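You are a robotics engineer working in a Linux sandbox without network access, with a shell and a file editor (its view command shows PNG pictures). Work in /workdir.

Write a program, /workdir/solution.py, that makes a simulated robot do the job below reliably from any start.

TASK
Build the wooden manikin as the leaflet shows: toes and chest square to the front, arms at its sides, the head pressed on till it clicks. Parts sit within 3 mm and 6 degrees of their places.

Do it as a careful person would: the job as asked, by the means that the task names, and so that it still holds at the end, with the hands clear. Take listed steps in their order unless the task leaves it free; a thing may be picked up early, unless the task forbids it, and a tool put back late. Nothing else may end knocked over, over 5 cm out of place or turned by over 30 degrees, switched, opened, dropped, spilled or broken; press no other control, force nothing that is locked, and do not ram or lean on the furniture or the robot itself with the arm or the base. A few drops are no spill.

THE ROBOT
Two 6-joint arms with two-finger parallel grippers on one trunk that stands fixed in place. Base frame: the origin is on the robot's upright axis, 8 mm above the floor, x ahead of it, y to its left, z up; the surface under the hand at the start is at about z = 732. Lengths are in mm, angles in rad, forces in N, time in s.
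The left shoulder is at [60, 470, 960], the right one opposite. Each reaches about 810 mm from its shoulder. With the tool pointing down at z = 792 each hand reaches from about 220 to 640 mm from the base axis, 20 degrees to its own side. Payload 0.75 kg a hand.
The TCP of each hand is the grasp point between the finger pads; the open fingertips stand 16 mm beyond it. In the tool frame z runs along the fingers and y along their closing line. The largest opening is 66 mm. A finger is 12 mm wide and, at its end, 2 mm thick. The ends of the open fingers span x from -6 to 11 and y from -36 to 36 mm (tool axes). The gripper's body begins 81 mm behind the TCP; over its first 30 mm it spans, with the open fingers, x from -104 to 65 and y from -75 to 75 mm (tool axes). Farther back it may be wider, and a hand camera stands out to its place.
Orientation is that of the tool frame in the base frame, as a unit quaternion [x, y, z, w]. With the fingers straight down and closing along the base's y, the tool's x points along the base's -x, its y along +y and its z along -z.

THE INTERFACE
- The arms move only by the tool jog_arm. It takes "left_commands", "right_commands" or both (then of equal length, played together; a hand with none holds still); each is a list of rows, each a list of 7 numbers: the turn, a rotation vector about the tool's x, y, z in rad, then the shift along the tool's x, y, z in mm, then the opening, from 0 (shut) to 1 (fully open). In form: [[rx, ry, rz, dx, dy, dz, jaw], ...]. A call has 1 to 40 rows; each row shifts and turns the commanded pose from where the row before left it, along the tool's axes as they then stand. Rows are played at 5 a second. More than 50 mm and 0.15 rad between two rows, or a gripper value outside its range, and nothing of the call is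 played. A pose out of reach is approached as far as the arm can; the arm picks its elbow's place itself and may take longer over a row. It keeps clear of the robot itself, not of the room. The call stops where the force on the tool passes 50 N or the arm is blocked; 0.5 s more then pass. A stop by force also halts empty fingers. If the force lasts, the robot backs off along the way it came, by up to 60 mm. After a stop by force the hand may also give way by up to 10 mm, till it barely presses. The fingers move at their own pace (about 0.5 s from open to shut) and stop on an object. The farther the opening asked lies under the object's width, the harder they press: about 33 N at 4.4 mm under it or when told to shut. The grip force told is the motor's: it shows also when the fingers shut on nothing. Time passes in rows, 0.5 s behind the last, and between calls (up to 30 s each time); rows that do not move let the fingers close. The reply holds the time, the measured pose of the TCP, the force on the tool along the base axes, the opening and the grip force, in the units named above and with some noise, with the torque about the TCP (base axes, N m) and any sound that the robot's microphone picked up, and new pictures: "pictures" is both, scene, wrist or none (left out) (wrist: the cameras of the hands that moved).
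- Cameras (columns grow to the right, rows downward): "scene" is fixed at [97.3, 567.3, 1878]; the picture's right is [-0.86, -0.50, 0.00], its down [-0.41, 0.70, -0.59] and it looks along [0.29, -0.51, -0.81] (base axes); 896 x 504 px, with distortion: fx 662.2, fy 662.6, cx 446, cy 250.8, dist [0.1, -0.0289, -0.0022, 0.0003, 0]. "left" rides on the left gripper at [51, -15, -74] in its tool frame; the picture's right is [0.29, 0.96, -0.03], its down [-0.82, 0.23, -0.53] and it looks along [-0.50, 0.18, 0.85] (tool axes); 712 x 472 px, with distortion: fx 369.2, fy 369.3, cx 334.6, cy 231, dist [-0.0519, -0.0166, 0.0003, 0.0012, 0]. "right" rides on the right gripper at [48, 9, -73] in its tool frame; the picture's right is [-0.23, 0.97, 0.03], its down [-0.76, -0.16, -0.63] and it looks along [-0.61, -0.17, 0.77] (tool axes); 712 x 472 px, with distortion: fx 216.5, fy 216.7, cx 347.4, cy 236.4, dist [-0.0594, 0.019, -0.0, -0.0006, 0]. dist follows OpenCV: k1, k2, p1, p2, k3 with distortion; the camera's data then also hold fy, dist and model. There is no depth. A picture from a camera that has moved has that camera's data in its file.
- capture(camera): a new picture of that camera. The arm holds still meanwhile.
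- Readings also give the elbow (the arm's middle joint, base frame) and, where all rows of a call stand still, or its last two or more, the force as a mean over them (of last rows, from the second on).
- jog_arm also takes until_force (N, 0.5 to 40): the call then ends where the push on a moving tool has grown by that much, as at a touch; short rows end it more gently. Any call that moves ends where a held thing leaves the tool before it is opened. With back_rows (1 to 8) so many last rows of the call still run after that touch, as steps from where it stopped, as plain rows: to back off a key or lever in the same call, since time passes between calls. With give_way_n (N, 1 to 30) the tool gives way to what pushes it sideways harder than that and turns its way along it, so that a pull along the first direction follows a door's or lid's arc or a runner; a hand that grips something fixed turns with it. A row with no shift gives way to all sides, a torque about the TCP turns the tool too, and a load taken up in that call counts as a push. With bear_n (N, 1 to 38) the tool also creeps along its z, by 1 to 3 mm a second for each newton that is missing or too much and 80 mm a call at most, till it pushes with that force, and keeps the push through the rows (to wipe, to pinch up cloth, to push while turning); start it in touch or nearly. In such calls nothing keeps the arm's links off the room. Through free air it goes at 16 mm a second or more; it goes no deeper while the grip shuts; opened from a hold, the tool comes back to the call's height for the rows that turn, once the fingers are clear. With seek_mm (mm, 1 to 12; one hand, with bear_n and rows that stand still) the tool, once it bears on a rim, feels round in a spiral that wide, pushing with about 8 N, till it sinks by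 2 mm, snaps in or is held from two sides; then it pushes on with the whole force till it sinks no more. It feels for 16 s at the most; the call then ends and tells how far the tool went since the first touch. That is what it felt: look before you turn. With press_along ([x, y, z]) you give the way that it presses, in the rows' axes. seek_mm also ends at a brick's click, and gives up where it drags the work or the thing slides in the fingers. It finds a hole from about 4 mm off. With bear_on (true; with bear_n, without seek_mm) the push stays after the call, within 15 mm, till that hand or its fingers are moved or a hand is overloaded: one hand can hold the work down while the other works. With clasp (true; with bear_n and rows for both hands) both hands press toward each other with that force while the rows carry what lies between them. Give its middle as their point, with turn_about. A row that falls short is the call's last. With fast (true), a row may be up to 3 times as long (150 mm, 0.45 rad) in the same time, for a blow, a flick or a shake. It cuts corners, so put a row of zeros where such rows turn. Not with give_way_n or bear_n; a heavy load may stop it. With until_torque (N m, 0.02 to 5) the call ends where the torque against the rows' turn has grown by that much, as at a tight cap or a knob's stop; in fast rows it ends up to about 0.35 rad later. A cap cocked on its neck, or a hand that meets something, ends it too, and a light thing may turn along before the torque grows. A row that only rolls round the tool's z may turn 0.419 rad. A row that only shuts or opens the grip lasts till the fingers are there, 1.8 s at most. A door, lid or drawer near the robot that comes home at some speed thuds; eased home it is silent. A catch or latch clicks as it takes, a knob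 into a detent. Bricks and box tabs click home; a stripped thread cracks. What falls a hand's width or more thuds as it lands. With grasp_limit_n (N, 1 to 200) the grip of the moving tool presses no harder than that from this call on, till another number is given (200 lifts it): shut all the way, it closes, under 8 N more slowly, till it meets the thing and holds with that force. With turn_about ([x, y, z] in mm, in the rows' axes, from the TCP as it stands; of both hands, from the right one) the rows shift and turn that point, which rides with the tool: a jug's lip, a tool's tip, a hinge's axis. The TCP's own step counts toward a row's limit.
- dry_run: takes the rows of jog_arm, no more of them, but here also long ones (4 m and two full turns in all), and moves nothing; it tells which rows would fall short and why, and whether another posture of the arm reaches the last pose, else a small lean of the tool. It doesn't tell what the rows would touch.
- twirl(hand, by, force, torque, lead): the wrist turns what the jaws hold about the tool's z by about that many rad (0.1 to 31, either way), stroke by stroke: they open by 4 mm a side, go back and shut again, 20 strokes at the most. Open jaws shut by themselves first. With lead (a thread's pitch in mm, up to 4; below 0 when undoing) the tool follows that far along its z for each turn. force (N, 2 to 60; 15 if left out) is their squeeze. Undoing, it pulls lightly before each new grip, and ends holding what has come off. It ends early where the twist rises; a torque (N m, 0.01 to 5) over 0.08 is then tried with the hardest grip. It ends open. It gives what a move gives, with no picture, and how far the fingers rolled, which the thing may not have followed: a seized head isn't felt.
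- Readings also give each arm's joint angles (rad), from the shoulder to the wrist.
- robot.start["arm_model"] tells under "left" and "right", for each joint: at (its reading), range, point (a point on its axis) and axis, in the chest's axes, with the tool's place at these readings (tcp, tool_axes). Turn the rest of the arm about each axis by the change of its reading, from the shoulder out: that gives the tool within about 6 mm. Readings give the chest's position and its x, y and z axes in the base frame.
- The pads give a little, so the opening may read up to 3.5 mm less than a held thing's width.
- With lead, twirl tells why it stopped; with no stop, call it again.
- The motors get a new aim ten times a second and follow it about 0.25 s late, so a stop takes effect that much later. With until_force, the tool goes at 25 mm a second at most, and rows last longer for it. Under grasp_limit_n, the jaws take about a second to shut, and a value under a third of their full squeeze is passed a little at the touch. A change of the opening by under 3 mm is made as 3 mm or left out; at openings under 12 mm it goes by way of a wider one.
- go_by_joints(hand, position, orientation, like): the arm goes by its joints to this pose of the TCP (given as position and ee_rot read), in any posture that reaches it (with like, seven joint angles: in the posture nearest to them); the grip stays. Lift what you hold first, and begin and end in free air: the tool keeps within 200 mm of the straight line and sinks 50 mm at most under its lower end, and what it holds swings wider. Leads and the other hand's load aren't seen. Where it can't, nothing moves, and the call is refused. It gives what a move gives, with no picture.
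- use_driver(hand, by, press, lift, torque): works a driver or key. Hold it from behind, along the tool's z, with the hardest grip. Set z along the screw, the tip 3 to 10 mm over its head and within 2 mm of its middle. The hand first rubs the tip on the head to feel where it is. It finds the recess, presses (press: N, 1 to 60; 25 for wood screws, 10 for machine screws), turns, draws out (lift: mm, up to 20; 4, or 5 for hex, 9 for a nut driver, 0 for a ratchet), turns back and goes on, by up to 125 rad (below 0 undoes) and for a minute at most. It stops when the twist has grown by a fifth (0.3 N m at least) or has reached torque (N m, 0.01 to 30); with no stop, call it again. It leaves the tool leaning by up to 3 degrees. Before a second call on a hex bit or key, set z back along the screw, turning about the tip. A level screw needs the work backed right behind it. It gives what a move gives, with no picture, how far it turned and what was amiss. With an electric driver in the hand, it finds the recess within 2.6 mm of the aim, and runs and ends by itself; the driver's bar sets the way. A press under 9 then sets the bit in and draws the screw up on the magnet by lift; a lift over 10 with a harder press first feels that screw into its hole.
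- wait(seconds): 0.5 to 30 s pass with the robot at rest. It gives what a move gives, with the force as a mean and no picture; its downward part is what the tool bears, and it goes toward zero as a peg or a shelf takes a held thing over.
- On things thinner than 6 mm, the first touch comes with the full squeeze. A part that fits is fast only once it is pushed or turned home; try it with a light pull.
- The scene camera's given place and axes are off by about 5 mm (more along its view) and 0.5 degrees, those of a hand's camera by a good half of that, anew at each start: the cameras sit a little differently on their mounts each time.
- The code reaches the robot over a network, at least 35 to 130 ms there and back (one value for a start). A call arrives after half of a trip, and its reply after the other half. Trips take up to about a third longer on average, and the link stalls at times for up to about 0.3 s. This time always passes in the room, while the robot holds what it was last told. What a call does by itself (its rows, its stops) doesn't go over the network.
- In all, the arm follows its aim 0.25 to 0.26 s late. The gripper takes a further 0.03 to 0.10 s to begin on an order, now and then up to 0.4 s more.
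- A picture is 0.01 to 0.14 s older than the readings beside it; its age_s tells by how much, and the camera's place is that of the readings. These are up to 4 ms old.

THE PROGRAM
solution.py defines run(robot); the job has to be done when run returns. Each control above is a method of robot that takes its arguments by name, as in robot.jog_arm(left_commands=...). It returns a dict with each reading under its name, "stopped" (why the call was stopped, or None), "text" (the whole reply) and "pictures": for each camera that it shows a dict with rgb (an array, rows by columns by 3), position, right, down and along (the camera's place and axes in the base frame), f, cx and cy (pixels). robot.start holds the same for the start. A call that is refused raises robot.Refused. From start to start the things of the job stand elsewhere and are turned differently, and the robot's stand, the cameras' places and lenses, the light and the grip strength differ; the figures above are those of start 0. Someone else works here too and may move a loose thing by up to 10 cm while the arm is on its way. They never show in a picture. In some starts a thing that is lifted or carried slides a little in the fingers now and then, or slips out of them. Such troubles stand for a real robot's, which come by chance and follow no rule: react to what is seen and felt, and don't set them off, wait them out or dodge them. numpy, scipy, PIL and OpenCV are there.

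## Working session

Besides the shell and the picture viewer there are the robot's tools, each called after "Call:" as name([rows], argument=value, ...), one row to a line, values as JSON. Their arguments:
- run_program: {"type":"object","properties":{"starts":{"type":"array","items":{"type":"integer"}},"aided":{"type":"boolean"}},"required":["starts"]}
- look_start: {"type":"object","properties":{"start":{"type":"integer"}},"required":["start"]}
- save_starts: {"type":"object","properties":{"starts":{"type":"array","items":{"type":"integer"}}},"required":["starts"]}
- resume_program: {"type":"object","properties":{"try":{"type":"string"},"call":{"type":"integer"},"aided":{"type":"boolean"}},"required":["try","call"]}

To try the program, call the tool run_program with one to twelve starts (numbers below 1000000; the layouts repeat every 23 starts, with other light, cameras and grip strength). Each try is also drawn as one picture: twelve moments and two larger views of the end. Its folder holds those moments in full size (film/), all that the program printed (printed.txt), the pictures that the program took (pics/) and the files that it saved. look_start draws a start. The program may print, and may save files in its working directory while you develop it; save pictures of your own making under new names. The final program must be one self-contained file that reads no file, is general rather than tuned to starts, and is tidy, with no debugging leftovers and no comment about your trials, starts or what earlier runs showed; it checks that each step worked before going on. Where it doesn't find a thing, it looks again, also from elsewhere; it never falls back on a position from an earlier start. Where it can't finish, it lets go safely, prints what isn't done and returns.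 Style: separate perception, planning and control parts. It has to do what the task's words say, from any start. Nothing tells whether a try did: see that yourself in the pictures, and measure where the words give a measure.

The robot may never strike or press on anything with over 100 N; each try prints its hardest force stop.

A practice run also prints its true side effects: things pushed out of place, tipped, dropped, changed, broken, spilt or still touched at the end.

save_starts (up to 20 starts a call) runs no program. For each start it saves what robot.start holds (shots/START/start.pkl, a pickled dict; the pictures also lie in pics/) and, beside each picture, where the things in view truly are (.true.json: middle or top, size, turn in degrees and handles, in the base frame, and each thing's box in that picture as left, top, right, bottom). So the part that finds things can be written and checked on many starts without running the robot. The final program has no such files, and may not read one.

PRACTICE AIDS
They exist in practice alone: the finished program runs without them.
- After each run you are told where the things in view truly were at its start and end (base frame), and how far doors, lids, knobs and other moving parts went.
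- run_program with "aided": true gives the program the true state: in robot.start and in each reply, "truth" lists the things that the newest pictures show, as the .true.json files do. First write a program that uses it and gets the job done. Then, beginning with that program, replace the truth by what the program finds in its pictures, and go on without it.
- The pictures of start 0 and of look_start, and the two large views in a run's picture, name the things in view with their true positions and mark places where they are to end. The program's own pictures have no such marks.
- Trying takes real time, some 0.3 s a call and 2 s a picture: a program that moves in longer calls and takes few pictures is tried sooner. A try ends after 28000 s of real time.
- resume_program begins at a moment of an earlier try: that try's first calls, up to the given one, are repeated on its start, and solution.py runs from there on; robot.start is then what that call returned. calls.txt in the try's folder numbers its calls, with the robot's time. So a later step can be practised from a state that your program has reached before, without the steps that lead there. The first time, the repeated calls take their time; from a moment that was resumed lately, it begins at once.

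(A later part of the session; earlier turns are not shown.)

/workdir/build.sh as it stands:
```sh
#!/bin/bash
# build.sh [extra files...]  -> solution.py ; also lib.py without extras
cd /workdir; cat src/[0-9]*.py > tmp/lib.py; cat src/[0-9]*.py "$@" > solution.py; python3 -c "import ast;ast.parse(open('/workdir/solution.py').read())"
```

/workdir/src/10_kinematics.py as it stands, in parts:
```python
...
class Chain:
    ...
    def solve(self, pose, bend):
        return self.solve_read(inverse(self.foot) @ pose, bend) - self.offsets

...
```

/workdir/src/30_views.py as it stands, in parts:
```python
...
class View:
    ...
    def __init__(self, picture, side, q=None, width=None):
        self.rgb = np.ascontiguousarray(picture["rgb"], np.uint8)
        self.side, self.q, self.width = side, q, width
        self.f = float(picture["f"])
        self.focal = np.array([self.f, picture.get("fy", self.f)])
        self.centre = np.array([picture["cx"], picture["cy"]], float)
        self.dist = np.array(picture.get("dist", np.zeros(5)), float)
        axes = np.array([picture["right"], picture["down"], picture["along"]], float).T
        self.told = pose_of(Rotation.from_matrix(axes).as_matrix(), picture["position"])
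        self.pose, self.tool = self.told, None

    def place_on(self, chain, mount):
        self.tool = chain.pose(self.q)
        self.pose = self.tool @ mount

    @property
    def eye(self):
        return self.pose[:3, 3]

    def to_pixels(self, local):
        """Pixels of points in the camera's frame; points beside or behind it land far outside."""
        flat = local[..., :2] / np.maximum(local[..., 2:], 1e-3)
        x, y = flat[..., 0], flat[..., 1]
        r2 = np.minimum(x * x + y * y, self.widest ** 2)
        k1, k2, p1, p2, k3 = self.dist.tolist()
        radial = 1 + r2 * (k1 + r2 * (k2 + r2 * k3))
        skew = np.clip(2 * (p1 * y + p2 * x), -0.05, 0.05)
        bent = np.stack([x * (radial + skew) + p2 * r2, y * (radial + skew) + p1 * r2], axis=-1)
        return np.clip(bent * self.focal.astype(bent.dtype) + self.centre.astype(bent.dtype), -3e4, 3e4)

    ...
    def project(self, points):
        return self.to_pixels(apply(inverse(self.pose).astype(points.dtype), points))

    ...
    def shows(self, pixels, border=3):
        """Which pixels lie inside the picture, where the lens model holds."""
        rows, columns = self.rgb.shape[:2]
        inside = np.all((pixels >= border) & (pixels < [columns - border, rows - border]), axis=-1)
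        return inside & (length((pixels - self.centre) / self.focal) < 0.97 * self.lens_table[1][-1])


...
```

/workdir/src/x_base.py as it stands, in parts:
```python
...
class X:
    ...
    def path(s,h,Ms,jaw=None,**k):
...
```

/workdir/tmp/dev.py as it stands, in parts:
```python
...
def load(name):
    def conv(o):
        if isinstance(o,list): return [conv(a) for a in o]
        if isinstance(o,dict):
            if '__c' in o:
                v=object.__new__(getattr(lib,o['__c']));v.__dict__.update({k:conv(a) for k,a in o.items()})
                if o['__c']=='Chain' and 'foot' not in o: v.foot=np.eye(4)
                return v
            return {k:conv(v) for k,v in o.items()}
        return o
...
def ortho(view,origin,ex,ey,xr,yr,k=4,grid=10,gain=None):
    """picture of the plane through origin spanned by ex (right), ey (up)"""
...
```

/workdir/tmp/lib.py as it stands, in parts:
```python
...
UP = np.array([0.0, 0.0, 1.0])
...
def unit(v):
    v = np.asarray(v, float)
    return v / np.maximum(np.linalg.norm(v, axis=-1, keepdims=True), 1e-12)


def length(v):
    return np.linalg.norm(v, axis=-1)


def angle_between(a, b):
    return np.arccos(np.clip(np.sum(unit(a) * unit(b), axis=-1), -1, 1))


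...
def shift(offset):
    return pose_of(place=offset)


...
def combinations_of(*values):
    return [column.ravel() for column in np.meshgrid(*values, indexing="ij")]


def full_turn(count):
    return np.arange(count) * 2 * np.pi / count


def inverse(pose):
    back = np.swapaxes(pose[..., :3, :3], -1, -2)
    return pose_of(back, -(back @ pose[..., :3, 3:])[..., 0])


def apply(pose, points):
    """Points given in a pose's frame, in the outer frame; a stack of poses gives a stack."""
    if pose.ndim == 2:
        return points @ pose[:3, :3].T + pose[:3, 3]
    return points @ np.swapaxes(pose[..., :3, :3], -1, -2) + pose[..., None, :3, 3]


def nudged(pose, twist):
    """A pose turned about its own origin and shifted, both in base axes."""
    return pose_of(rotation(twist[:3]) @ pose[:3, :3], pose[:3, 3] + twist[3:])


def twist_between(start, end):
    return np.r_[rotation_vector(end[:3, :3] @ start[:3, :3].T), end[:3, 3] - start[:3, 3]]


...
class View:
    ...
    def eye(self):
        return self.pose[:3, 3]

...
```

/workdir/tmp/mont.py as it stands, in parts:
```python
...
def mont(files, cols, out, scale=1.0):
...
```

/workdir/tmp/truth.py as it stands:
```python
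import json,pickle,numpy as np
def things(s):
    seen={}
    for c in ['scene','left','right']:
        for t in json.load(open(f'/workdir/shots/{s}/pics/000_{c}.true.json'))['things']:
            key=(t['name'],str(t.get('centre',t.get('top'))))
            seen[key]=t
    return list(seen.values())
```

Call:
run_program(starts=[2,13,14,15,16,20])

```text
start 2: the program ran to its end; ended at 390 s after 129 calls; force stops 0; side effects: none; picture: runs/022_start2/film.png
truly, at the start (base frame, mm): manikin plinth middle [318.0, -87.0, 824.0], turned 18.0 degrees; manikin shin middle [570.0, -83.0, 778.0], turned 115.0 degrees; manikin thigh middle [497.0, 149.0, 779.0], turned -72.0 degrees; manikin shin middle [619.0, -193.0, 747.0], turned -25.0 degrees; manikin thigh middle [473.0, -320.0, 779.0], turned -108.0 degrees; hip block middle [447.0, -21.0, 804.0], turned 105.0 degrees; waist ball middle [395.0, -178.0, 757.0], turned -111.0 degrees; chest block middle [341.0, 102.0, 774.0], turned -6.0 degrees; manikin arm middle [530.0, 132.0, 818.0], turned -90.0 degrees; manikin arm middle [510.0, -273.0, 818.0], turned -90.0 degrees; manikin head middle [496.0, -167.0, 772.0], turned -63.0 degrees; manikin board middle [438.0, -84.0, 809.0], turned -90.0 degrees; folded teal t-shirt middle [603.0, 359.0, 789.0]; folded teal t-shirt middle [607.0, 354.0, 769.0]; manikin leaflet middle [749.0, -121.0, 872.0], turned -96.0 degrees
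truly, at the end (base frame, mm): manikin plinth middle [318.0, -87.0, 824.0], turned 18.0 degrees; manikin shin middle [570.0, -83.0, 778.0], turned 115.0 degrees; manikin thigh middle [497.0, 149.0, 779.0], turned -72.0 degrees; manikin shin middle [619.0, -193.0, 747.0], turned -25.0 degrees; manikin thigh middle [473.0, -320.0, 779.0], turned -108.0 degrees; hip block middle [447.0, -21.0, 804.0], turned 105.0 degrees; waist ball middle [395.0, -178.0, 757.0], turned -111.0 degrees; chest block middle [341.0, 102.0, 774.0], turned -6.0 degrees; manikin arm middle [530.0, 132.0, 818.0], turned -90.0 degrees; manikin arm middle [510.0, -273.0, 818.0], turned -90.0 degrees; manikin head middle [496.0, -167.0, 772.0], turned -63.0 degrees; folded teal t-shirt middle [603.0, 359.0, 789.0]; teal t-shirt middle [610.0, -489.0, 775.0], its own corners (two of the hem, then the upper outer ends) [[550.0, -494.0, 744.0], [603.0, -487.0, 744.0], [647.0, -589.0, 744.0], [557.0, -413.0, 744.0]], the middle of its top edge [695.0, -496.0, 746.0], 19% lying open; shirt basket middle [608.0, -501.0, 768.0], turned -88.0 degrees; folded teal t-shirt middle [607.0, 354.0, 769.0]; red tape gun middle [529.0, 685.0, 768.0], turned 7.0 degrees
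35 273 7
[1.47 3.13 6.73]

start 13: the program ran to its end; ended at 386 s after 129 calls; force stops 0; side effects: none; picture: runs/022_start13/film.png
truly, at the start (base frame, mm): manikin plinth middle [313.0, -199.0, 811.0], turned 171.0 degrees; manikin shin middle [429.0, -163.0, 769.0], turned -99.0 degrees; manikin thigh middle [647.0, 117.0, 760.0], turned 7.0 degrees; manikin shin middle [402.0, 54.0, 769.0], turned -18.0 degrees; manikin thigh middle [616.0, -98.0, 760.0], turned -25.0 degrees; hip block middle [351.0, -91.0, 794.0], turned 171.0 degrees; waist ball middle [452.0, 77.0, 749.0], turned 122.0 degrees; chest block middle [328.0, 58.0, 756.0], turned -152.0 degrees; manikin arm middle [576.0, 120.0, 806.0], turned -95.0 degrees; manikin arm middle [521.0, -255.0, 806.0], turned -95.0 degrees; manikin head middle [526.0, -198.0, 753.0], turned 39.0 degrees; manikin board middle [471.0, -73.0, 798.0], turned -95.0 degrees; folded teal t-shirt middle [651.0, 298.0, 783.0]; folded teal t-shirt middle [651.0, 292.0, 762.0]; teal t-shirt middle [588.0, -505.0, 769.0], its own corners (two of the hem, then the upper outer ends) [[528.0, -502.0, 738.0], [582.0, -502.0, 738.0], [613.0, -608.0, 738.0], [546.0, -423.0, 738.0]], the middle of its top edge [672.0, -522.0, 740.0], 19% lying open
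truly, at the end (base frame, mm): manikin plinth middle [313.0, -199.0, 811.0], turned 171.0 degrees; manikin shin middle [429.0, -163.0, 769.0], turned -99.0 degrees; manikin thigh middle [647.0, 117.0, 760.0], turned 7.0 degrees; manikin shin middle [402.0, 54.0, 769.0], turned -18.0 degrees; manikin thigh middle [616.0, -98.0, 760.0], turned -25.0 degrees; hip block middle [351.0, -91.0, 794.0], turned 171.0 degrees; waist ball middle [452.0, 77.0, 749.0], turned 122.0 degrees; chest block middle [328.0, 58.0, 756.0], turned -152.0 degrees; manikin arm middle [576.0, 120.0, 806.0], turned -95.0 degrees; manikin arm middle [521.0, -255.0, 806.0], turned -95.0 degrees; manikin head middle [526.0, -198.0, 753.0], turned 39.0 degrees; teal t-shirt middle [588.0, -505.0, 769.0], its own corners (two of the hem, then the upper outer ends) [[528.0, -502.0, 738.0], [582.0, -502.0, 738.0], [613.0, -608.0, 738.0], [546.0, -423.0, 738.0]], the middle of its top edge [672.0, -522.0, 740.0], 19% lying open; shirt basket middle [585.0, -516.0, 762.0], turned -95.0 degrees
35 271 6
[1.25 2.69 5.93]

start 14: the program ran to its end; ended at 385 s after 129 calls; force stops 0; side effects: none; picture: runs/022_start14/film.png
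truly, at the start (base frame, mm): manikin plinth middle [320.0, 32.0, 831.0], turned 84.0 degrees; manikin shin middle [530.0, -86.0, 787.0], turned 159.0 degrees; manikin thigh middle [561.0, 45.0, 788.0], turned 44.0 degrees; manikin shin middle [597.0, -209.0, 787.0], turned -95.0 degrees; manikin thigh middle [593.0, -20.0, 788.0], turned -49.0 degrees; hip block middle [343.0, -160.0, 813.0], turned 154.0 degrees; waist ball middle [479.0, -275.0, 766.0], turned 69.0 degrees; chest block middle [281.0, -233.0, 774.0], turned 3.0 degrees; manikin arm middle [563.0, 153.0, 827.0], turned -89.0 degrees; manikin arm middle [549.0, -247.0, 827.0], turned -89.0 degrees; manikin head middle [554.0, -152.0, 770.0], turned -55.0 degrees; manikin board middle [475.0, -62.0, 818.0], turned -89.0 degrees
truly, at the end (base frame, mm): manikin plinth middle [320.0, 32.0, 831.0], turned 84.0 degrees; manikin shin middle [530.0, -86.0, 787.0], turned 159.0 degrees; manikin thigh middle [561.0, 45.0, 788.0], turned 44.0 degrees; manikin shin middle [597.0, -209.0, 787.0], turned -95.0 degrees; manikin thigh middle [593.0, -20.0, 788.0], turned -49.0 degrees; hip block middle [343.0, -160.0, 813.0], turned 154.0 degrees; waist ball middle [479.0, -275.0, 766.0], turned 69.0 degrees; chest block middle [281.0, -233.0, 774.0], turned 3.0 degrees; manikin arm middle [563.0, 153.0, 827.0], turned -89.0 degrees; manikin arm middle [549.0, -247.0, 827.0], turned -89.0 degrees; manikin head middle [554.0, -152.0, 770.0], turned -55.0 degrees; teal t-shirt middle [628.0, -463.0, 785.0], its own corners (two of the hem, then the upper outer ends) [[568.0, -465.0, 754.0], [621.0, -460.0, 754.0], [661.0, -564.0, 754.0], [579.0, -384.0, 754.0]], the middle of its top edge [713.0, -473.0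, 756.0], 19% lying open; shirt basket middle [625.0, -474.0, 778.0], turned -90.0 degrees
35 264 6
[1.47 2.85 4.4 ]

start 15: the program ran to its end; ended at 388 s after 129 calls; force stops 0; side effects: none; picture: runs/022_start15/film.png
truly, at the start (base frame, mm): manikin plinth middle [324.0, -135.0, 807.0], turned -159.0 degrees; manikin shin middle [620.0, 121.0, 750.0], turned -67.0 degrees; manikin thigh middle [416.0, 129.0, 769.0], turned 53.0 degrees; manikin shin middle [396.0, 45.0, 768.0], turned -156.0 degrees; manikin thigh middle [569.0, -337.0, 759.0], turned 114.0 degrees; hip block middle [284.0, 185.0, 782.0], turned 121.0 degrees; waist ball middle [357.0, 160.0, 748.0], turned -7.0 degrees; chest block middle [519.0, 67.0, 764.0], turned 115.0 degrees; manikin arm middle [514.0, 168.0, 804.0], turned -80.0 degrees; manikin arm middle [557.0, -200.0, 804.0], turned -80.0 degrees; manikin head middle [548.0, -140.0, 751.0], turned 121.0 degrees; manikin board middle [464.0, -40.0, 796.0], turned -81.0 degrees; folded teal t-shirt middle [567.0, 380.0, 782.0]; manikin leaflet middle [752.0, -6.0, 865.0], turned -87.0 degrees; folded teal t-shirt middle [570.0, 374.0, 762.0]
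truly, at the end (base frame, mm): manikin plinth middle [324.0, -135.0, 807.0], turned -159.0 degrees; manikin shin middle [620.0, 121.0, 750.0], turned -67.0 degrees; manikin thigh middle [416.0, 129.0, 769.0], turned 53.0 degrees; manikin shin middle [396.0, 45.0, 768.0], turned -156.0 degrees; manikin thigh middle [569.0, -337.0, 759.0], turned 114.0 degrees; hip block middle [284.0, 185.0, 782.0], turned 121.0 degrees; waist ball middle [357.0, 160.0, 748.0], turned -7.0 degrees; chest block middle [519.0, 67.0, 764.0], turned 115.0 degrees; manikin arm middle [514.0, 168.0, 804.0], turned -80.0 degrees; manikin arm middle [557.0, -200.0, 804.0], turned -80.0 degrees; manikin head middle [548.0, -140.0, 751.0], turned 121.0 degrees; folded teal t-shirt middle [567.0, 380.0, 782.0]; folded teal t-shirt middle [570.0, 374.0, 762.0]; folded teal t-shirt middle [572.0, 383.0, 742.0]; teal t-shirt middle [651.0, -483.0, 768.0], its own corners (two of the hem, then the upper outer ends) [[591.0, -490.0, 737.0], [644.0, -480.0, 737.0], [693.0, -580.0, 737.0], [595.0, -409.0, 737.0]], the middle of its top edge [736.0, -485.0, 739.0], 19% lying open
35 268 6
[1.31 2.96 3.59]

start 16: the program ran to its end; ended at 397 s after 129 calls; force stops 0; side effects: none; picture: runs/022_start16/film.png
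truly, at the start (base frame, mm): manikin plinth middle [333.0, -163.0, 818.0], turned -179.0 degrees; manikin shin middle [436.0, -216.0, 772.0], turned -152.0 degrees; manikin thigh middle [586.0, -105.0, 773.0], turned 47.0 degrees; manikin shin middle [362.0, -6.0, 772.0], turned -53.0 degrees; manikin thigh middle [528.0, -283.0, 773.0], turned 8.0 degrees; hip block middle [485.0, -170.0, 798.0], turned -89.0 degrees; waist ball middle [556.0, -226.0, 752.0], turned -111.0 degrees; chest block middle [398.0, 121.0, 747.0], turned 167.0 degrees; manikin arm middle [585.0, 20.0, 811.0], turned -101.0 degrees; manikin arm middle [491.0, -364.0, 811.0], turned -101.0 degrees; manikin head middle [486.0, -282.0, 766.0], turned 79.0 degrees; manikin board middle [457.0, -170.0, 802.0], turned -101.0 degrees; teal t-shirt middle [570.0, -613.0, 771.0], its own corners (two of the hem, then the upper outer ends) [[510.0, -610.0, 740.0], [564.0, -610.0, 740.0], [594.0, -717.0, 740.0], [529.0, -531.0, 740.0]], the middle of its top edge [654.0, -631.0, 742.0], 19% lying open; shirt basket middle [567.0, -624.0, 767.0], turned -96.0 degrees
truly, at the end (base frame, mm): manikin plinth middle [333.0, -163.0, 818.0], turned -179.0 degrees; manikin shin middle [436.0, -216.0, 772.0], turned -152.0 degrees; manikin thigh middle [586.0, -105.0, 773.0], turned 47.0 degrees; manikin shin middle [362.0, -6.0, 772.0], turned -53.0 degrees; manikin thigh middle [528.0, -283.0, 773.0], turned 8.0 degrees; hip block middle [485.0, -170.0, 798.0], turned -89.0 degrees; waist ball middle [556.0, -226.0, 752.0], turned -111.0 degrees; chest block middle [398.0, 121.0, 747.0], turned 167.0 degrees; manikin arm middle [585.0, 20.0, 811.0], turned -101.0 degrees; manikin arm middle [491.0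, -364.0, 811.0], turned -101.0 degrees; manikin head middle [486.0, -282.0, 766.0], turned 79.0 degrees; teal t-shirt middle [570.0, -613.0, 771.0], its own corners (two of the hem, then the upper outer ends) [[510.0, -610.0, 740.0], [564.0, -610.0, 740.0], [594.0, -717.0, 740.0], [529.0, -531.0, 740.0]], the middle of its top edge [654.0, -631.0, 742.0], 19% lying open; shirt basket middle [567.0, -624.0, 767.0], turned -96.0 degrees
35 270 6
[1.6  3.02 8.18]

start 20: the program ran to its end; ended at 386 s after 129 calls; force stops 0; side effects: none; picture: runs/022_start20/film.png
truly, at the start (base frame, mm): manikin plinth middle [448.0, -10.0, 832.0], turned -103.0 degrees; manikin shin middle [491.0, 79.0, 785.0], turned -5.0 degrees; manikin thigh middle [501.0, 230.0, 786.0], turned 1.0 degrees; manikin shin middle [320.0, -83.0, 754.0], turned 7.0 degrees; manikin thigh middle [545.0, -247.0, 786.0], turned -38.0 degrees; hip block middle [385.0, 234.0, 812.0], turned -164.0 degrees; waist ball middle [355.0, 154.0, 754.0], turned -128.0 degrees; chest block middle [613.0, -182.0, 781.0], turned -92.0 degrees; manikin arm middle [600.0, 202.0, 825.0], turned -93.0 degrees; manikin arm middle [560.0, -203.0, 825.0], turned -93.0 degrees; manikin head middle [525.0, -190.0, 767.0], turned 32.0 degrees; manikin board middle [497.0, -10.0, 816.0], turned -93.0 degrees; folded teal t-shirt middle [687.0, 413.0, 796.0]; folded teal t-shirt middle [682.0, 410.0, 776.0]; manikin leaflet middle [820.0, -84.0, 879.0], turned -83.0 degrees; folded teal t-shirt middle [691.0, 409.0, 756.0]
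truly, at the end (base frame, mm): manikin plinth middle [448.0, -10.0, 832.0], turned -103.0 degrees; manikin shin middle [491.0, 79.0, 785.0], turned -5.0 degrees; manikin thigh middle [501.0, 230.0, 786.0], turned 1.0 degrees; manikin shin middle [320.0, -83.0, 754.0], turned 7.0 degrees; manikin thigh middle [545.0, -247.0, 786.0], turned -38.0 degrees; hip block middle [385.0, 234.0, 812.0], turned -164.0 degrees; waist ball middle [355.0, 154.0, 754.0], turned -128.0 degrees; chest block middle [613.0, -182.0, 781.0], turned -92.0 degrees; manikin arm middle [600.0, 202.0, 825.0], turned -93.0 degrees; manikin arm middle [560.0, -203.0, 825.0], turned -93.0 degrees; manikin head middle [525.0, -190.0, 767.0], turned 32.0 degrees; teal t-shirt middle [640.0, -464.0, 782.0], its own corners (two of the hem, then the upper outer ends) [[580.0, -464.0, 751.0], [633.0, -461.0, 751.0], [669.0, -567.0, 751.0], [594.0, -384.0, 751.0]], the middle of its top edge [724.0, -478.0, 753.0], 19% lying open; shirt basket middle [637.0, -475.0, 775.0], turned -93.0 degrees
35 272 6
[1.13 2.25 2.64]
```

```bash
cd /workdir && cat > src/20_shapes.py <<'E'
# ======================================================================================
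# Shapes
# ======================================================================================

class Solid:
    """A convex body."""

    def __init__(self, corners):
        self.hull = hull = ConvexHull(corners)
        self.corners = hull.points[hull.vertices]
        planes = np.unique(hull.equations.round(4), axis=0)
        self.normals, self.levels = planes[:, :3], planes[:, 3]
        self.middle = (self.corners.min(axis=0) + self.corners.max(axis=0)) / 2
        self.radius = length(self.corners - self.middle).max()

    def moved(self, pose):
        return Solid(apply(pose, self.corners))

    def distance(self, points):
        """How far points are outside; near edges it tells a little less than the truth."""
        return (points @ self.normals.T + self.levels).max(axis=-1)

    def hides(self, eye, points, margin):
        """Which points lie in or behind the body, grown by a margin, as seen from the eye."""
        rays = points - eye
        along = np.clip(rays @ (self.middle - eye) / np.sum(rays * rays, axis=-1), 0, 1)
        near = length(eye + along[:, None] * rays - self.middle) < self.radius + 2 * abs(margin)
        if near.any():
            slope = rays[near] @ self.normals.T + 1e-12
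            crossing = (margin - self.normals @ eye - self.levels) / slope
            enters = np.where(slope < 0, crossing, 0).max(axis=1, initial=0)
            near[near] = enters < np.where(slope > 0, crossing, 1).min(axis=1, initial=1)
        return near

    def skin(self, spacing):
        """Points all over the surface."""
        points = [self.corners]
        for a, b, c in self.hull.points[self.hull.simplices]:
            steps = np.linspace(0, 1, 2 + int(1.5 * length([a - b, b - c, c - a]).max() / spacing))
            u, v = combinations_of(steps, steps)
            points.append((a + np.outer(u, b - a) + np.outer(v, c - a))[u + v < 1.001])
        return thinned(np.concatenate(points), spacing)

    def edges(self, spacing):
        """Rows of a point on an edge, the edge's direction and the normals of its two faces."""
        hull = self.hull
        face, corner = np.nonzero(hull.neighbors > np.arange(len(hull.neighbors))[:, None])
        start, end = (hull.points[hull.simplices[face, (corner + k) % 3]] for k in (1, 2))
        one, other = hull.equations[face, :3], hull.equations[hull.neighbors[face, corner], :3]
        count = np.where(angle_between(one, other) > 0.01, np.ceil(length(end - start) / spacing), 0).astype(int)
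        edge = np.repeat(np.arange(len(count)), count)
        share = (np.arange(len(edge)) - (np.cumsum(count) - count)[edge] + 0.5) / count[edge]
        return np.stack([start[edge] + share[:, None] * (end - start)[edge], unit(end - start)[edge],
                         one[edge], other[edge]], axis=1)


class Shape:
    """A thing made of convex solids."""

    def __init__(self, solids, spacing=2.0):
        self.solids, self.spacing = solids, spacing
        self.corners = np.concatenate([solid.corners for solid in solids])

    def distance(self, points):
        return np.min([solid.distance(points) for solid in self.solids], axis=0)

    @functools.cached_property
    def edges(self):
        """The solids' edges, less those buried in a neighbour."""
        rows = np.concatenate([solid.edges(self.spacing) for solid in self.solids])
        return rows[self.distance(rows[:, 0] + 0.3 * unit(rows[:, 2] + rows[:, 3])) > 0.05]

    @functools.cached_property
    def skin(self):
        return np.concatenate([solid.skin(1.5 * self.spacing) for solid in self.solids])

    @functools.cached_property
    def filling(self):
        """Points all through the inside."""
        low, high = self.corners.min(axis=0), self.corners.max(axis=0)
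        grid = np.array(combinations_of(*(np.arange(a + 1, b, 2.0) for a, b in zip(low, high)))).T
        grid += (low + high) / 2 - grid.mean(axis=0)
        return grid[self.distance(grid) < 0]

    def outline(self, eye):
        """Points of the outline that an eye sees, and the outward directions across its view."""
        rays = self.edges[:, 0] - eye
        facing = np.einsum("ni,nki->nk", rays, self.edges[:, 2:])
        points, along, one, other = self.edges[facing[:, 0] * facing[:, 1] < 0].swapaxes(0, 1)
        outward = np.cross(along, unit(points - eye))
        keep = length(outward) > 0.3
        outward = unit(outward * np.sum(outward * (one + other), axis=1, keepdims=True))
        for solid in self.solids:
            keep &= ~solid.hides(eye, points + 0.5 * outward + 4 * unit(points - eye), 0.0)
        return points[keep], outward[keep]


def thinned(points, spacing):
    return points[np.unique(np.floor(points / spacing) @ [1, 1e4, 1e8], return_index=True)[1]]


def block(x, y, z):
    return Solid(np.array(list(itertools.product(x, y, z)), float))


def turned(profile, x=0.0, y=0.0, oval=1.0, sides=24):
    """The convex pieces of a lathe-turned body, from its radii at rising heights."""
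    heights, radii = np.array(list(profile.items()), float).T
    rings = np.stack([x + oval * np.outer(radii, np.cos(full_turn(sides))),
                      y + np.outer(radii, np.sin(full_turn(sides))), np.outer(heights, np.ones(sides))], axis=-1)
    waists = 1 + np.flatnonzero(np.diff(np.diff(radii) / np.diff(heights)) > 1e-6)
    return [Solid(rings[low:high + 1].reshape(-1, 3)) for low, high in itertools.pairwise([0, *waists, len(rings)])]


FULL_OPENING = 66.0
FINGER_SECTIONS = [((-1.5, 9.5), (0, 2), 15.5), ((-25, 21), (1.5, 21.5), -40),
                   ((-34, 25), (2, 24), -58), ((-25, 18), (2, 24), -85)]
PALM = [block((-36, 32), (-75, 75), (-135, -70)), block((-115, -30), (-26, 26), (-140, -85)),
        block((-45, 45), (-45, 45), (-235, -135))]
LINK = [block((-45, 45), (-45, 45), (z, z + 120)) for z in (-50, 70, 190)]


@functools.lru_cache(maxsize=None)
def fingers(width):
    return [Solid(np.array([(x, side * (width / 2 + y), z) for xs, ys, z in FINGER_SECTIONS for x in xs for y in ys]))
            for side in (1, -1)]


@functools.lru_cache(maxsize=None)
def camera_housing(x, y, z):
    return block((20, x + 16), (y - 14, y + 14), (z - 24, z + 10))


def hand_back(mount):
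    """The hand without its fingers, in the tool's frame."""
    return PALM + [camera_housing(*mount[:3, 3].round())]


E
cat tmp/g6.py | head -60; python3 - <<'E'
import sys;sys.path.insert(0,'/workdir/tmp')
from dev import *
for r in ('019','020'):
    D=load(f'runs/{r}_start0/data.pkl');print(type(D),len(D))
    import collections
    print(collections.Counter((d[0],d[1]) for d in D))
from truth import things
for t in things(0):print(t['name'],t.get('centre'),t.get('size'),t.get('yaw'),t.get('tilt'))
E
```

```text
from dev import *
from truth import things
def holes(V,s):
    for t in things(s):
        if t['name'] not in('manikin thigh','waist ball'): continue
        c=np.array(t['centre'])+[0,0,t['size'][2]/2];g=np.mgrid[-5:5.1:.25,-5:5.1:.25,-7:9.1:.25].reshape(3,-1).T;out=[]
        for h in SIDES:
            sc=np.zeros(len(g));n=0
            for v in V:
                d=v.eye-c;p=v.project(c)
                if v.side!=h or unit(d)[2]<.55 or not v.shows(p,20) or v.rgb[int(p[1])-8:int(p[1])+9,int(p[0])-8:int(p[0])+9].max(2).min()<50: continue
                im=np.log(v.rgb[...,0].astype(np.float32)+5);sg=1.5*v.f/length(d);im=cv2.GaussianBlur(im,(0,0),sg*1.5)-cv2.GaussianBlur(im,(0,0),sg*.7)
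                sc+=ndimage.map_coordinates(im,v.project(c+g).T[::-1],order=1);n+=1
            out+=[n,g[sc.argmax()]]
        print(t['name'],c,*out)
if __name__=='__main__':
  for s in(0,1):
    run=f'../runs/017_start{s}'
    V,W,ch=load(run+'/data.pkl');M=pickle.load(open(run+'/m.pkl','rb'));M=[m[::10] for m in M];lib.match_views=lambda v:M
    mounts,L=calibrate(V,ch);holes(V,s)
<class 'list'> 34
Counter({('thigh', 'held'): 8, ('arm', 35): 5, ('arm', 'held'): 4, ('arm', -25): 3, ('shin', 0): 1, ('chest', 0): 1, ('arm', 'pre'): 1, ('arm', 'shut'): 1, ('shin', 'pre'): 1, ('shin', 'shut'): 1, ('thigh', 'pre'): 1, ('thigh', 'shut'): 1, ('head', 'pre'): 1, ('head', 'shut'): 1, ('waist', 'pre'): 1, ('waist', 'shut'): 1, ('chest', 'pre'): 1, ('chest', 'shut'): 1})
<class 'list'> 51
Counter({('plinth', -45): 8, ('plinth', 60): 8, ('arm', 'held'): 5, ('shin', 'held'): 5, ('thigh', 'held'): 5, ('head', 'held'): 5, ('hip', 40): 4, ('hip', 'held'): 2, ('arm', 'shut'): 1, ('arm', 'back'): 1, ('shin', 'shut'): 1, ('shin', 'back'): 1, ('thigh', 'shut'): 1, ('thigh', 'back'): 1, ('head', 'shut'): 1, ('head', 'back'): 1, ('hip', 'shut'): 1})
manikin plinth [421.0, -61.0, 818.0] [127.0, 127.0, 151.0] -104.0 0
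manikin shin [391.0, 151.0, 761.0] [17.0, 40.0, 57.0] -43.0 0
manikin thigh [598.0, 37.0, 772.0] [22.0, 22.0, 59.0] 158.0 0
manikin shin [454.0, -206.0, 771.0] [17.0, 40.0, 57.0] 115.0 0
manikin thigh [604.0, -185.0, 772.0] [22.0, 22.0, 59.0] 153.0 0
hip block [536.0, 5.0, 798.0] [49.0, 31.0, 110.0] 74.0 0
waist ball [519.0, 92.0, 750.0] [22.0, 22.0, 15.0] -75.0 0
chest block [532.0, 179.0, 767.0] [68.0, 29.0, 49.0] -41.0 0
manikin arm [636.0, 127.0, 811.0] [30.0, 15.0, 119.0] -99.0 3
manikin arm [552.0, -270.0, 811.0] [30.0, 15.0, 119.0] -99.0 3
manikin head [558.0, -166.0, 765.0] [26.0, 26.0, 45.0] 160.0 0
manikin board [511.0, -72.0, 802.0] [513.0, 277.0, 139.0] -99.0 0
```

```bash
cd /workdir && cat > src/22_manikin.py <<'E'
# The kit at its usual size. A part's frame lies at the lower mouth of its bore, with z along the
# bore and the figure's front towards -y.
ROD, ROD_TOP, LEG_SPREAD, SPINE_TOP, SHOULDER_SPREAD, SHOULDER_SEAT, SHOULDER_TOP = 1.8, 147.0, 11.65, 107.5, 29.5, 27.5, 45.0
BOARD, POST_TOP = (250.0, 135.0, 10.0), 136.0


def pin(low, high, x=0.0):
    return turned({low: ROD, high - 2: ROD, high: ROD / 2}, x, sides=12)


def ball(radius, x, z):
    return turned({z - radius * np.cos(a): radius * np.sin(a) for a in np.linspace(0.5, np.pi - 0.5, 6)}, x, sides=16)


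def kit_solids():
    sole = [(side * x, y, z) for side in (1, -1) for x, y in ((6.3, -5), (7.8, -21.5), (4.3, -31.7)) for z in (0, 8)]
    return {
        "board": [block((-BOARD[0], BOARD[0]), (-BOARD[1], BOARD[1]), (0, BOARD[2]))],
        "plinth": turned({0: 62, 12.5: 62, 17: 30}, sides=32) + pin(16, ROD_TOP, LEG_SPREAD) + pin(16, ROD_TOP, -LEG_SPREAD),
        "shin": turned({0: 7.3, 7: 7.3, 13: 5.4, 40: 8.2, 56: 6.3}) + [Solid(np.array(sole, float))],
        "thigh": turned({0: 4.5, 2: 6.5, 5: 7.5, 8: 7, 10.4: 6, 10.5: 7.4, 46: 10.6, 58: 8}),
        "hip": turned({0: 13.3, 8: 14.9, 20: 13.5, 31: 10, 34: 5}, oval=1.6) + pin(33, SPINE_TOP),
        "waist": turned({0: 7.5, 3: 9.8, 7.4: 10.75, 11.85: 9.8, 14.85: 7.5}),
        "chest": (turned({0: 9.3, 30: 13.3, 40: 14, 45: 11.3, 48: 5.3}, oval=1.5) + [block((-33, 33), (-4, 4), (24.5, SHOULDER_SEAT))]
                  + pin(26, SHOULDER_TOP, SHOULDER_SPREAD) + pin(26, SHOULDER_TOP, -SHOULDER_SPREAD)),
        "arm": (turned({0: 4.8, 3: 6.6, 7.25: 7.35, 11.5: 6.6, 14.5: 4.8}) + turned({-32: 5, 0: 6.15, 8: 5}, 13.7)
                + ball(5, 15, -36) + turned({-80: 4, -40: 5}, 15.5) + [block((13, 19), (-5, 5), (-101.4, -80))]),
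        "head": turned({0: 5.6, 9: 5.6, 15: 9.3, 25: 12, 32: 12.8, 38: 10.5, 42: 6.5, 44: 2}),
    }


def kit_shapes(scale):
    return {name: Shape([Solid(solid.corners * scale) for solid in solids], 12.0 if name == "board" else 2.0)
            for name, solids in kit_solids().items()}


@dataclass(eq=False)
class Thing:
    """A thing of the kit, where it is, and how much of its outline the pictures last bore out."""
    name: str
    shape: Shape
    pose: np.ndarray
    support: float = 0.0

    @property
    def middle(self):
        return apply(self.pose, self.shape.solids[0].middle)


E
cat > src/32_fitting.py <<'E'
# ======================================================================================
# Perception: fitting shapes to pictures
# ======================================================================================

def sample(image, pixels, smooth=cv2.INTER_LINEAR):
    return cv2.remap(image, pixels.astype(np.float32), None, smooth, borderMode=cv2.BORDER_REPLICATE)


def hidden(view, points, bodies):
    """Which points are covered by bodies, given as pose, solids and a margin."""
    covered = np.zeros(len(points), bool)
    for pose, solids, margin in bodies:
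        back = inverse(pose)
        eye, local = apply(back, view.eye), apply(back, points)
        for solid in solids:
            covered |= solid.hides(eye, local, margin)
    return covered


def find_edges(view, points, outward, reach):
    """Looks across an outline for edges that run along it.

    Gives for each point the offsets and strengths of the four best edges, and a pixel's size.
    """
    pixels = view.project(points)
    across = (view.project(points + 0.1 * outward) - pixels) * 10
    along = unit(view.project(points + 0.1 * np.cross(outward, unit(points - view.eye))) - pixels)
    count = int(np.clip(2 * reach * np.median(length(across)), 6, 40))
    offsets = np.linspace(-reach, reach, 2 * count + 1)
    lines = pixels[:, None] + offsets[:, None] * across[:, None]
    image = cv2.GaussianBlur(view.rgb.astype(np.float32), (5, 5), 0.7)
    span = np.maximum(0.8, 0.7 * length(across) * reach / count)[:, None, None]

    def contrast(direction):
        ahead, behind = (sample(image, lines + way * span * direction[:, None], cv2.INTER_CUBIC) for way in (1, -1))
        grey = (ahead - behind).mean(axis=2)
        return np.hypot(grey, 1.5 * length(ahead - behind - grey[..., None])) / (40 + ahead.mean(axis=(1, 2)))[:, None]

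    rise = contrast(along[:, ::-1] * [1, -1])
    before, here, after = rise[:, :-2], rise[:, 1:-1], rise[:, 2:]
    clean = np.maximum(here - contrast(along)[:, 1:-1], 0) * ((here > before) & (here >= after))
    places = offsets[1:-1] + reach / count * (after - before) / np.maximum(2 * (2 * here - before - after), 1e-9) * (clean > 0)
    best = np.argsort(-clean, axis=1)[:, :4]
    strength = np.take_along_axis(clean, best, axis=1)
    return np.take_along_axis(places, best, axis=1), strength ** 2 / (strength ** 2 + 0.04 ** 2), 1 / length(across)


def outline_evidence(things, views, others, reach):
    """The edges near the things' outlines, and how each unknown would move these outlines.

    The unknowns are a turn and a shift for each thing, and a small shift for each view.
    """
    rows = []
    for v, view in enumerate(views):
        for t, thing in enumerate(things):
            points, outward = thing.shape.outline(apply(inverse(thing.pose), view.eye))
            points, outward = apply(thing.pose, points), outward @ thing.pose[:3, :3].T
            keep = view.shows(view.project(points), 5)
            cover = [(one.pose, one.shape.solids, 0.0) for one in (*things, *others) if one is not thing]
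            keep[keep] = ~hidden(view, (points + 0.7 * unit(view.eye - points))[keep], view.hands + cover)
            if keep.sum() >= 5:
                points, outward = points[keep], outward[keep]
                effect = np.zeros((len(points), 6 * len(things) + 3 * len(views)))
                effect[:, 6 * t:6 * t + 6] = np.c_[np.cross(points - thing.middle, outward), outward]
                effect[:, 6 * len(things) + 3 * v:][:, :3] = outward
                rows.append((np.full(len(points), t), effect, *find_edges(view, points, outward, reach)))
    return [np.concatenate(column) for column in zip(*rows)]


def fit(things, spreads, views, others=(), reaches=(5.0, 2.0)):
    """Moves things till their outlines lie on edges in the views, and notes each one's support.

    A spread tells how far a thing may be off: three turns and three shifts in base axes.
    """
    spread = np.r_[np.ravel(spreads), np.full(3 * len(views), 0.5)]
    total, chance = np.zeros(len(spread)), np.random.default_rng(0)
    for reach in reaches:
        for thing in things:
            thing.support = 0.0
        evidence = outline_evidence(things, views, others, reach)
        if not evidence:
            return
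        owner, effect, offsets, strength, pixel = evidence
        effect, sharp = effect * spread, np.hypot(0.5 * pixel, 0.3)
        guesses = np.zeros((1 if reach < 3 else 24, len(spread)))
        guesses[1:, :6 * len(things)] = chance.normal(size=(len(guesses) - 1, 6 * len(things)))
        for blur in np.linspace(0.3 * reach, 0, 8).tolist() + [0, 0]:
            width = np.hypot(sharp, blur)
            match = strength * np.exp(-0.5 * ((offsets - (guesses @ effect.T)[..., None]) / width[:, None]) ** 2)
            share = 0.3 * match / ((0.1 + match.sum(axis=2)) * width ** 2)[..., None]
            guesses = np.linalg.solve((effect.T * share.sum(axis=2)[:, None]) @ effect + np.eye(len(spread)),
                                      ((share * offsets).sum(axis=2) @ effect - total)[..., None])[..., 0]
        best = np.argmax(0.3 * np.log(0.1 + match.sum(axis=2)).sum(axis=1) - 0.5 * length(guesses + total) ** 2)
        total[:6 * len(things)] += guesses[best, :6 * len(things)]
        for t, thing in enumerate(things):
            pivot = shift(thing.middle)
            thing.pose = nudged(pivot, (guesses[best] * spread)[6 * t:6 * t + 6]) @ inverse(pivot) @ thing.pose
            thing.support = match[best, owner == t].max(axis=1).sum() / max(np.sum(owner == t), 20)


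E
python3 - <<'E'
p='src/30_views.py';s=open(p).read()
s=s.replace('''        self.pose, self.tool = self.told, None
''','''        self.pose, self.tool = self.told, None
        self.other_hand = []
''').replace('''    @property
    def eye(self):''','''    @property
    def hands(self):
        """The robot's parts that may cover something, as pose, solids and a margin."""
        return [(self.tool, fingers(round(self.width)), 1.5)] + self.other_hand

    @property
    def eye(self):''')
open(p,'w').write(s)
p='tmp/dev.py';s=open(p).read()
s=s.replace("                return v\n","                if o['__c']=='View': v.other_hand=[(P,fingers(round(w))+PALM,1.5) for P,w in o.get('oh',[])]\n                return v\n",1)
s+='''
def overlay(v,ths,c=None,half=(35,35),k=5,up=UP,gain=None,hide=True):
    c=ths[0].middle if c is None else c
    a=unit(c-v.eye);ex=unit(np.cross(a,up));ey=np.cross(ex,a)
    im=ortho(v,c,ex,ey,(-half[0],half[0]),(-half[1],half[1]),k,0,gain)
    for t in ths:
        p,o=t.shape.outline(apply(inverse(t.pose),v.eye));p=apply(t.pose,p)
        h=hidden(v,p+.7*unit(v.eye-p),v.hands+[(u.pose,u.shape.solids,0) for u in ths if u is not t]) if hide else np.zeros(len(p),bool)
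        r=p-v.eye;p=v.eye+r*((c-v.eye)@a/(r@a))[:,None]-c
        for x,y,hh in zip((p@ex+half[0])*k,(half[1]-p@ey)*k,h):
            if not hh and 0<=y<im.shape[0]-1 and 0<=x<im.shape[1]-1: im[int(y):int(y)+2,int(x):int(x)+2]=(255,0,0)
    return im
'''
open(p,'w').write(s)
E
./build.sh; cat > tmp/h1.py <<'E'
from dev import *
from truth import things
S=kit_shapes(1.026)
D=load('../runs/019_start0/data.pkl')+load('../runs/020_start0/data.pkl')
for d in D:
    if d[1] in('held',-45,60,40,35,-25,0): print(d[0],d[1],d[3].side,np.round(d[2]),round(length(d[3].eye-d[2])),len(d),None if len(d)<5 or d[4] is None else d[4][:3,3])
E
cd tmp; python3 h1.py | awk 'NR%3==1'; cat ../src/e10.py
```

```text
arm -25 right [ 556. -275.  790.] 111 5 None
arm 35 right [ 556. -275.  850.] 110 5 None
arm 35 right [ 556. -275.  850.] 110 5 None
chest 0 left [536. 174. 770.] 131 5 None
arm held left [ 399.  -23. 1025.] 145 5 [ 420.5    11.02 1004.6 ]
thigh held left [ 399.  -22. 1002.] 144 5 [ 398.75  -22.45 1009.41]
thigh held left [ 414.    1. 1013.] 146 5 [ 410.4    -5.4  1016.76]
thigh held left [ 414.    1. 1013.] 144 5 [ 410.32   -5.39 1016.76]
plinth -45 left [425. -66. 776.] 201 5 [425.3 -66.  821.5]
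plinth -45 right [425. -66. 776.] 190 5 [425.3 -66.  821.5]
plinth 60 left [425. -66. 882.] 131 5 [425.3 -66.  821.5]
plinth 60 right [425. -66. 882.] 123 5 [425.3 -66.  821.5]
plinth 60 right [425. -66. 882.] 122 5 [425.3 -66.  821.5]
hip 40 left [540.   0. 842.] 131 5 [540.3   0.  801.5]
arm held left [ 370    0 1010] 164 5 [400.77   0.15 996.25]
arm held left [ 370    0 1010] 164 5 [ 408.85   19.21 1021.27]
shin held left [ 370    0 1010] 165 5 [ 369.42    1.22 1007.23]
shin held left [ 370    0 1010] 165 5 [ 369.21    0.79 1007.35]
thigh held left [ 370    0 1010] 164 5 [ 370.96   -0.19 1006.02]
head held left [ 370    0 1010] 164 5 [ 369.8    -0.53 1008.75]
head held left [ 370    0 1010] 164 5 [ 370.09    0.41 1008.08]
hip held left [ 370    0 1010] 165 5 [342.06 -21.28 993.22]
def go(rig,arm,q,pts,floor):
    for w in find_route(arm,q,Room(np.r_[pts,arm_points(rig.other(arm))],floor)):
        try: arm.anchor(w)
        except Trouble as e: print(e);arm.anchor(arm.q);arm.travel([w])
def run(robot):
    rig=Rig(robot);views=[];chance=np.random.default_rng(0);t0=time.time()
    wall=block((680,700),(-500,400),(900,1030)).skin(20)
    for arm in rig.arms.values(): arm.anchor(rest_posture(arm))
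    for arm in rig.arms.values():
        T=np.array(combinations_of([370,490,610],np.linspace(-330,170,6),[750])).T
        for q in survey_postures(arm,T,Room(np.r_[wall,arm_points(rig.other(arm))],925),chance):
            go(rig,arm,q,wall,925);views.append(rig.look(arm))
        go(rig,arm,rest_posture(arm),wall,925)
    m,L=calibrate(views,{h:a.chain for h,a in rig.arms.items()})
    for h in SIDES: rig.arms[h].mount=m[h]
    dump('survey.pkl',(views,L,{h:(a.chain,a.mount) for h,a in rig.arms.items()}));print(len(views),round(time.time()-t0),round(time.process_time()))
    import sys;sys.path.insert(0,'/workdir/tmp');from truth import things
    T=[t for t in things(0) if 'size' in t and 'centre' in t and 'board' not in t['name']];off=np.array([4.3,-5,3.5]);floor=747
    def tp(t): return shift(t['centre']+off)@spin(t['yaw']*DEG)
    def skin(t):
        x,y,z=np.array(t['size'])/2
        if 'plinth' in t['name']: return np.r_[block((-x,x),(-y,y),(-z,15-z)).skin(6),block((-14,14),(-2,2),(-z,z)).skin(4)]
        if 'hip' in t['name']: return np.r_[block((-x,x),(-y,y),(-z,32-z)).skin(6),block((-2,2),(-2,2),(-z,z)).skin(4)]
        return block((-x,x),(-y,y),(-z,z)).skin(6)
    for t in T: t['pts']=apply(tp(t),skin(t))
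    wall=block((690,700),(-400,250),(740,1030)).skin(15)
    def pts(skip=None): return np.concatenate([wall]+[t['pts'] for t in T if t is not skip])
    data=[];done=set();name=lambda t:t['name'].replace('manikin ','').split()[0]
    for t in sorted(T,key=lambda t:t['centre'][1]):
        n=name(t);c=t['centre']+off
        for dz in {'plinth':[-45,60],'hip':[40]}.get(n,[]):
          for arm in rig.arms.values():
            room=Room(np.r_[pts(),arm_points(rig.other(arm))],floor);Q=[]
            for az in full_turn(7):
                a,p,r,d=combinations_of([az],np.arange(.3,1.3,.1),[0],[(40 if arm.side=='right' else 50)+70*(dz<0)])
                q,i=easy_postures(arm,shift(c+UP*dz)@pointing(a,p,r)@shift(np.outer(d,[0,0,-1])));q=q[np.argsort(i)]
                Q+=itertools.islice((o for o in q if room.arm_clearance(arm,o,arm.front,14)>14),1)
            for q in Q and shortest_tour(arm.q,Q)+[rest_posture(arm)]:
                try: go(rig,arm,q,pts(),floor);data.append((n,dz,c+UP*dz,rig.look(arm),tp(t)))
                except Trouble as e: print(e)
            if Q: data.pop()
    done=set(['plinth'])
    for t in sorted(T,key=lambda t:t['centre'][1]):
        n=name(t)
        if n in done: continue
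        done.add(n);P=tp(t)@shift({'hip':[0,0,20],'arm':[6,0,30],'waist':[0,0,9],'shin':[0,11,24],'thigh':[0,0,24],'chest':[0,0,18]}.get(n,[0,0,14]))
        arm=rig.arms['left' if n in('chest','waist') else 'right'];obs=rig.other(arm);room=Room(np.r_[pts(t),arm_points(obs)],floor);sg=1 if arm.side=='right' else -1
        a,p,r=combinations_of({'chest':[0,np.pi],'arm':[0,np.pi],'shin':[1.57,-1.57]}.get(n,full_turn(12)),[1.1,1.25,.95,1.4,.8,.65,.5],[0,np.pi])
        G=P@pointing(a,p,r)@shift([-3,0,-2]);q,i=easy_postures(arm,G)
        ok=[(o,G[k]) for o,k in zip(q,i) if o[4]>0 and room.arm_clearance(arm,o,fingers(50))>0 and len(easy_postures(arm,(shift(UP*90)@G[k])[None])[0])]
        if not ok: print('no grasp',n);continue
        q,G=min(ok,key=lambda e:abs(e[0][3])+.3*abs(e[0][5])+e[1][2,2]);U=shift(UP*90)@G;qu=arm.chain.solve_near(U,q)
        try:
            go(rig,arm,qu,pts(),floor);arm.set_jaw(50);arm.slide(shift(UP*8)@G,6);arm.slide(G);arm.settle(G,within=(.8,1,.02))
            arm.set_jaw(0,15);G=arm.pose;H=inverse(G)@tp(t);data.append((n,'shut',P[:3,3],rig.look(arm),arm.pose@H));arm.slide(U,5);print(n,arm.width)
            cen=np.array([370,0,1010]);loc=apply(H,np.array([0,0,{'hip':-38,'arm':45}.get(n,0.)]))
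            a,p,r=combinations_of(sg*np.arange(.2,2,.1),np.arange(-.3,1.3,.1),np.arange(-3,3,.1));S=shift(cen)@pointing(a,p,r)@shift(-loc);qq,i=easy_postures(arm,S);S=S[i]@H
            qo=easy_postures(obs,(shift(cen)@pointing(-sg*1.3,0,0)@shift([0,0,-85]))[None])[0][0];eye=(obs.chain.pose(qo)@obs.mount)[:3,3]
            arm.load=[Solid(apply(H@inverse(tp(t)),t['pts']))]
            for d in([1,0,0],[-1,0,0],[0,1,0],[0,-1,0],[0,0,-1]):
                k=np.argmax(S[:,:3,:3]@d@unit(eye-cen))
                if S[k,:3,:3]@d@unit(eye-cen)<.8: continue
                go(rig,arm,qq[k],pts(t),floor);go(rig,obs,qo,pts(t),floor);data.append((n,'held',cen,rig.look(obs),arm.pose@H));obs.anchor(qo+[.5*sg,0,0,0,0,0])
            go(rig,obs,rest_posture(obs),pts(t),floor)
            go(rig,arm,qu,pts(t),floor);data.append((n,'back',P[:3,3]+90*UP,rig.look(arm),arm.pose@H));arm.load=[]
            arm.slide(shift(UP*22)@G,6)
            for z in(18,14,10,6,3,1): arm.slide(shift(UP*z)@G);arm.settle(shift(UP*z)@G)
            arm.set_jaw(50);arm.slide(U,6);arm.set_jaw(66)
            go(rig,arm,rest_posture(arm),pts(),floor)
        except Trouble as e: print(n,e);break
        finally: dump('data.pkl',data)
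```

```bash
cd /workdir/tmp && cat > h1.py <<'E'
from dev import *
import copy
S=kit_shapes(1.026)
D20=load('../runs/020_start0/data.pkl');D19=load('../runs/019_start0/data.pkl')
def group(D,n,tags):
    V=[]
    for d in D:
        if d[0]==n and d[1] in tags:
            v=copy.copy(d[3]);B=inverse(d[4]);v.pose=B@v.pose;v.tool=B@v.tool;V.append(v)
    c=S[n].corners;return Thing(n,S[n],shift(-(c.min(0)+c.max(0))/2)),V
if __name__=='__main__':
  ims=[]
  for n in('shin','thigh','head'):
    t,V=group(D20,n,('held','back'));P=t.pose;t0=time.time();fit([t],[[.05]*3+[2]*3],V);print(n,twist_between(P,t.pose),t.support,time.time()-t0)
    ims+=[overlay(v,[t],np.zeros(3),(26,36),5,up=UP+[0,.01,0]) for v in V]
  mont(ims,6,'m1.png')
E
python3 h1.py
```

```text
shin [-0.   -0.01 -0.   -0.14 -1.86 -2.04] 0.6510936096592398 0.07123947143554688
thigh [ 0.03  0.04  0.01 -1.17  1.46 -1.68] 0.6379602379093717 0.06926870346069336
head [ 0.04  0.03 -0.01 -1.29  0.03 -1.76] 0.6528600254213571 0.05869913101196289
```

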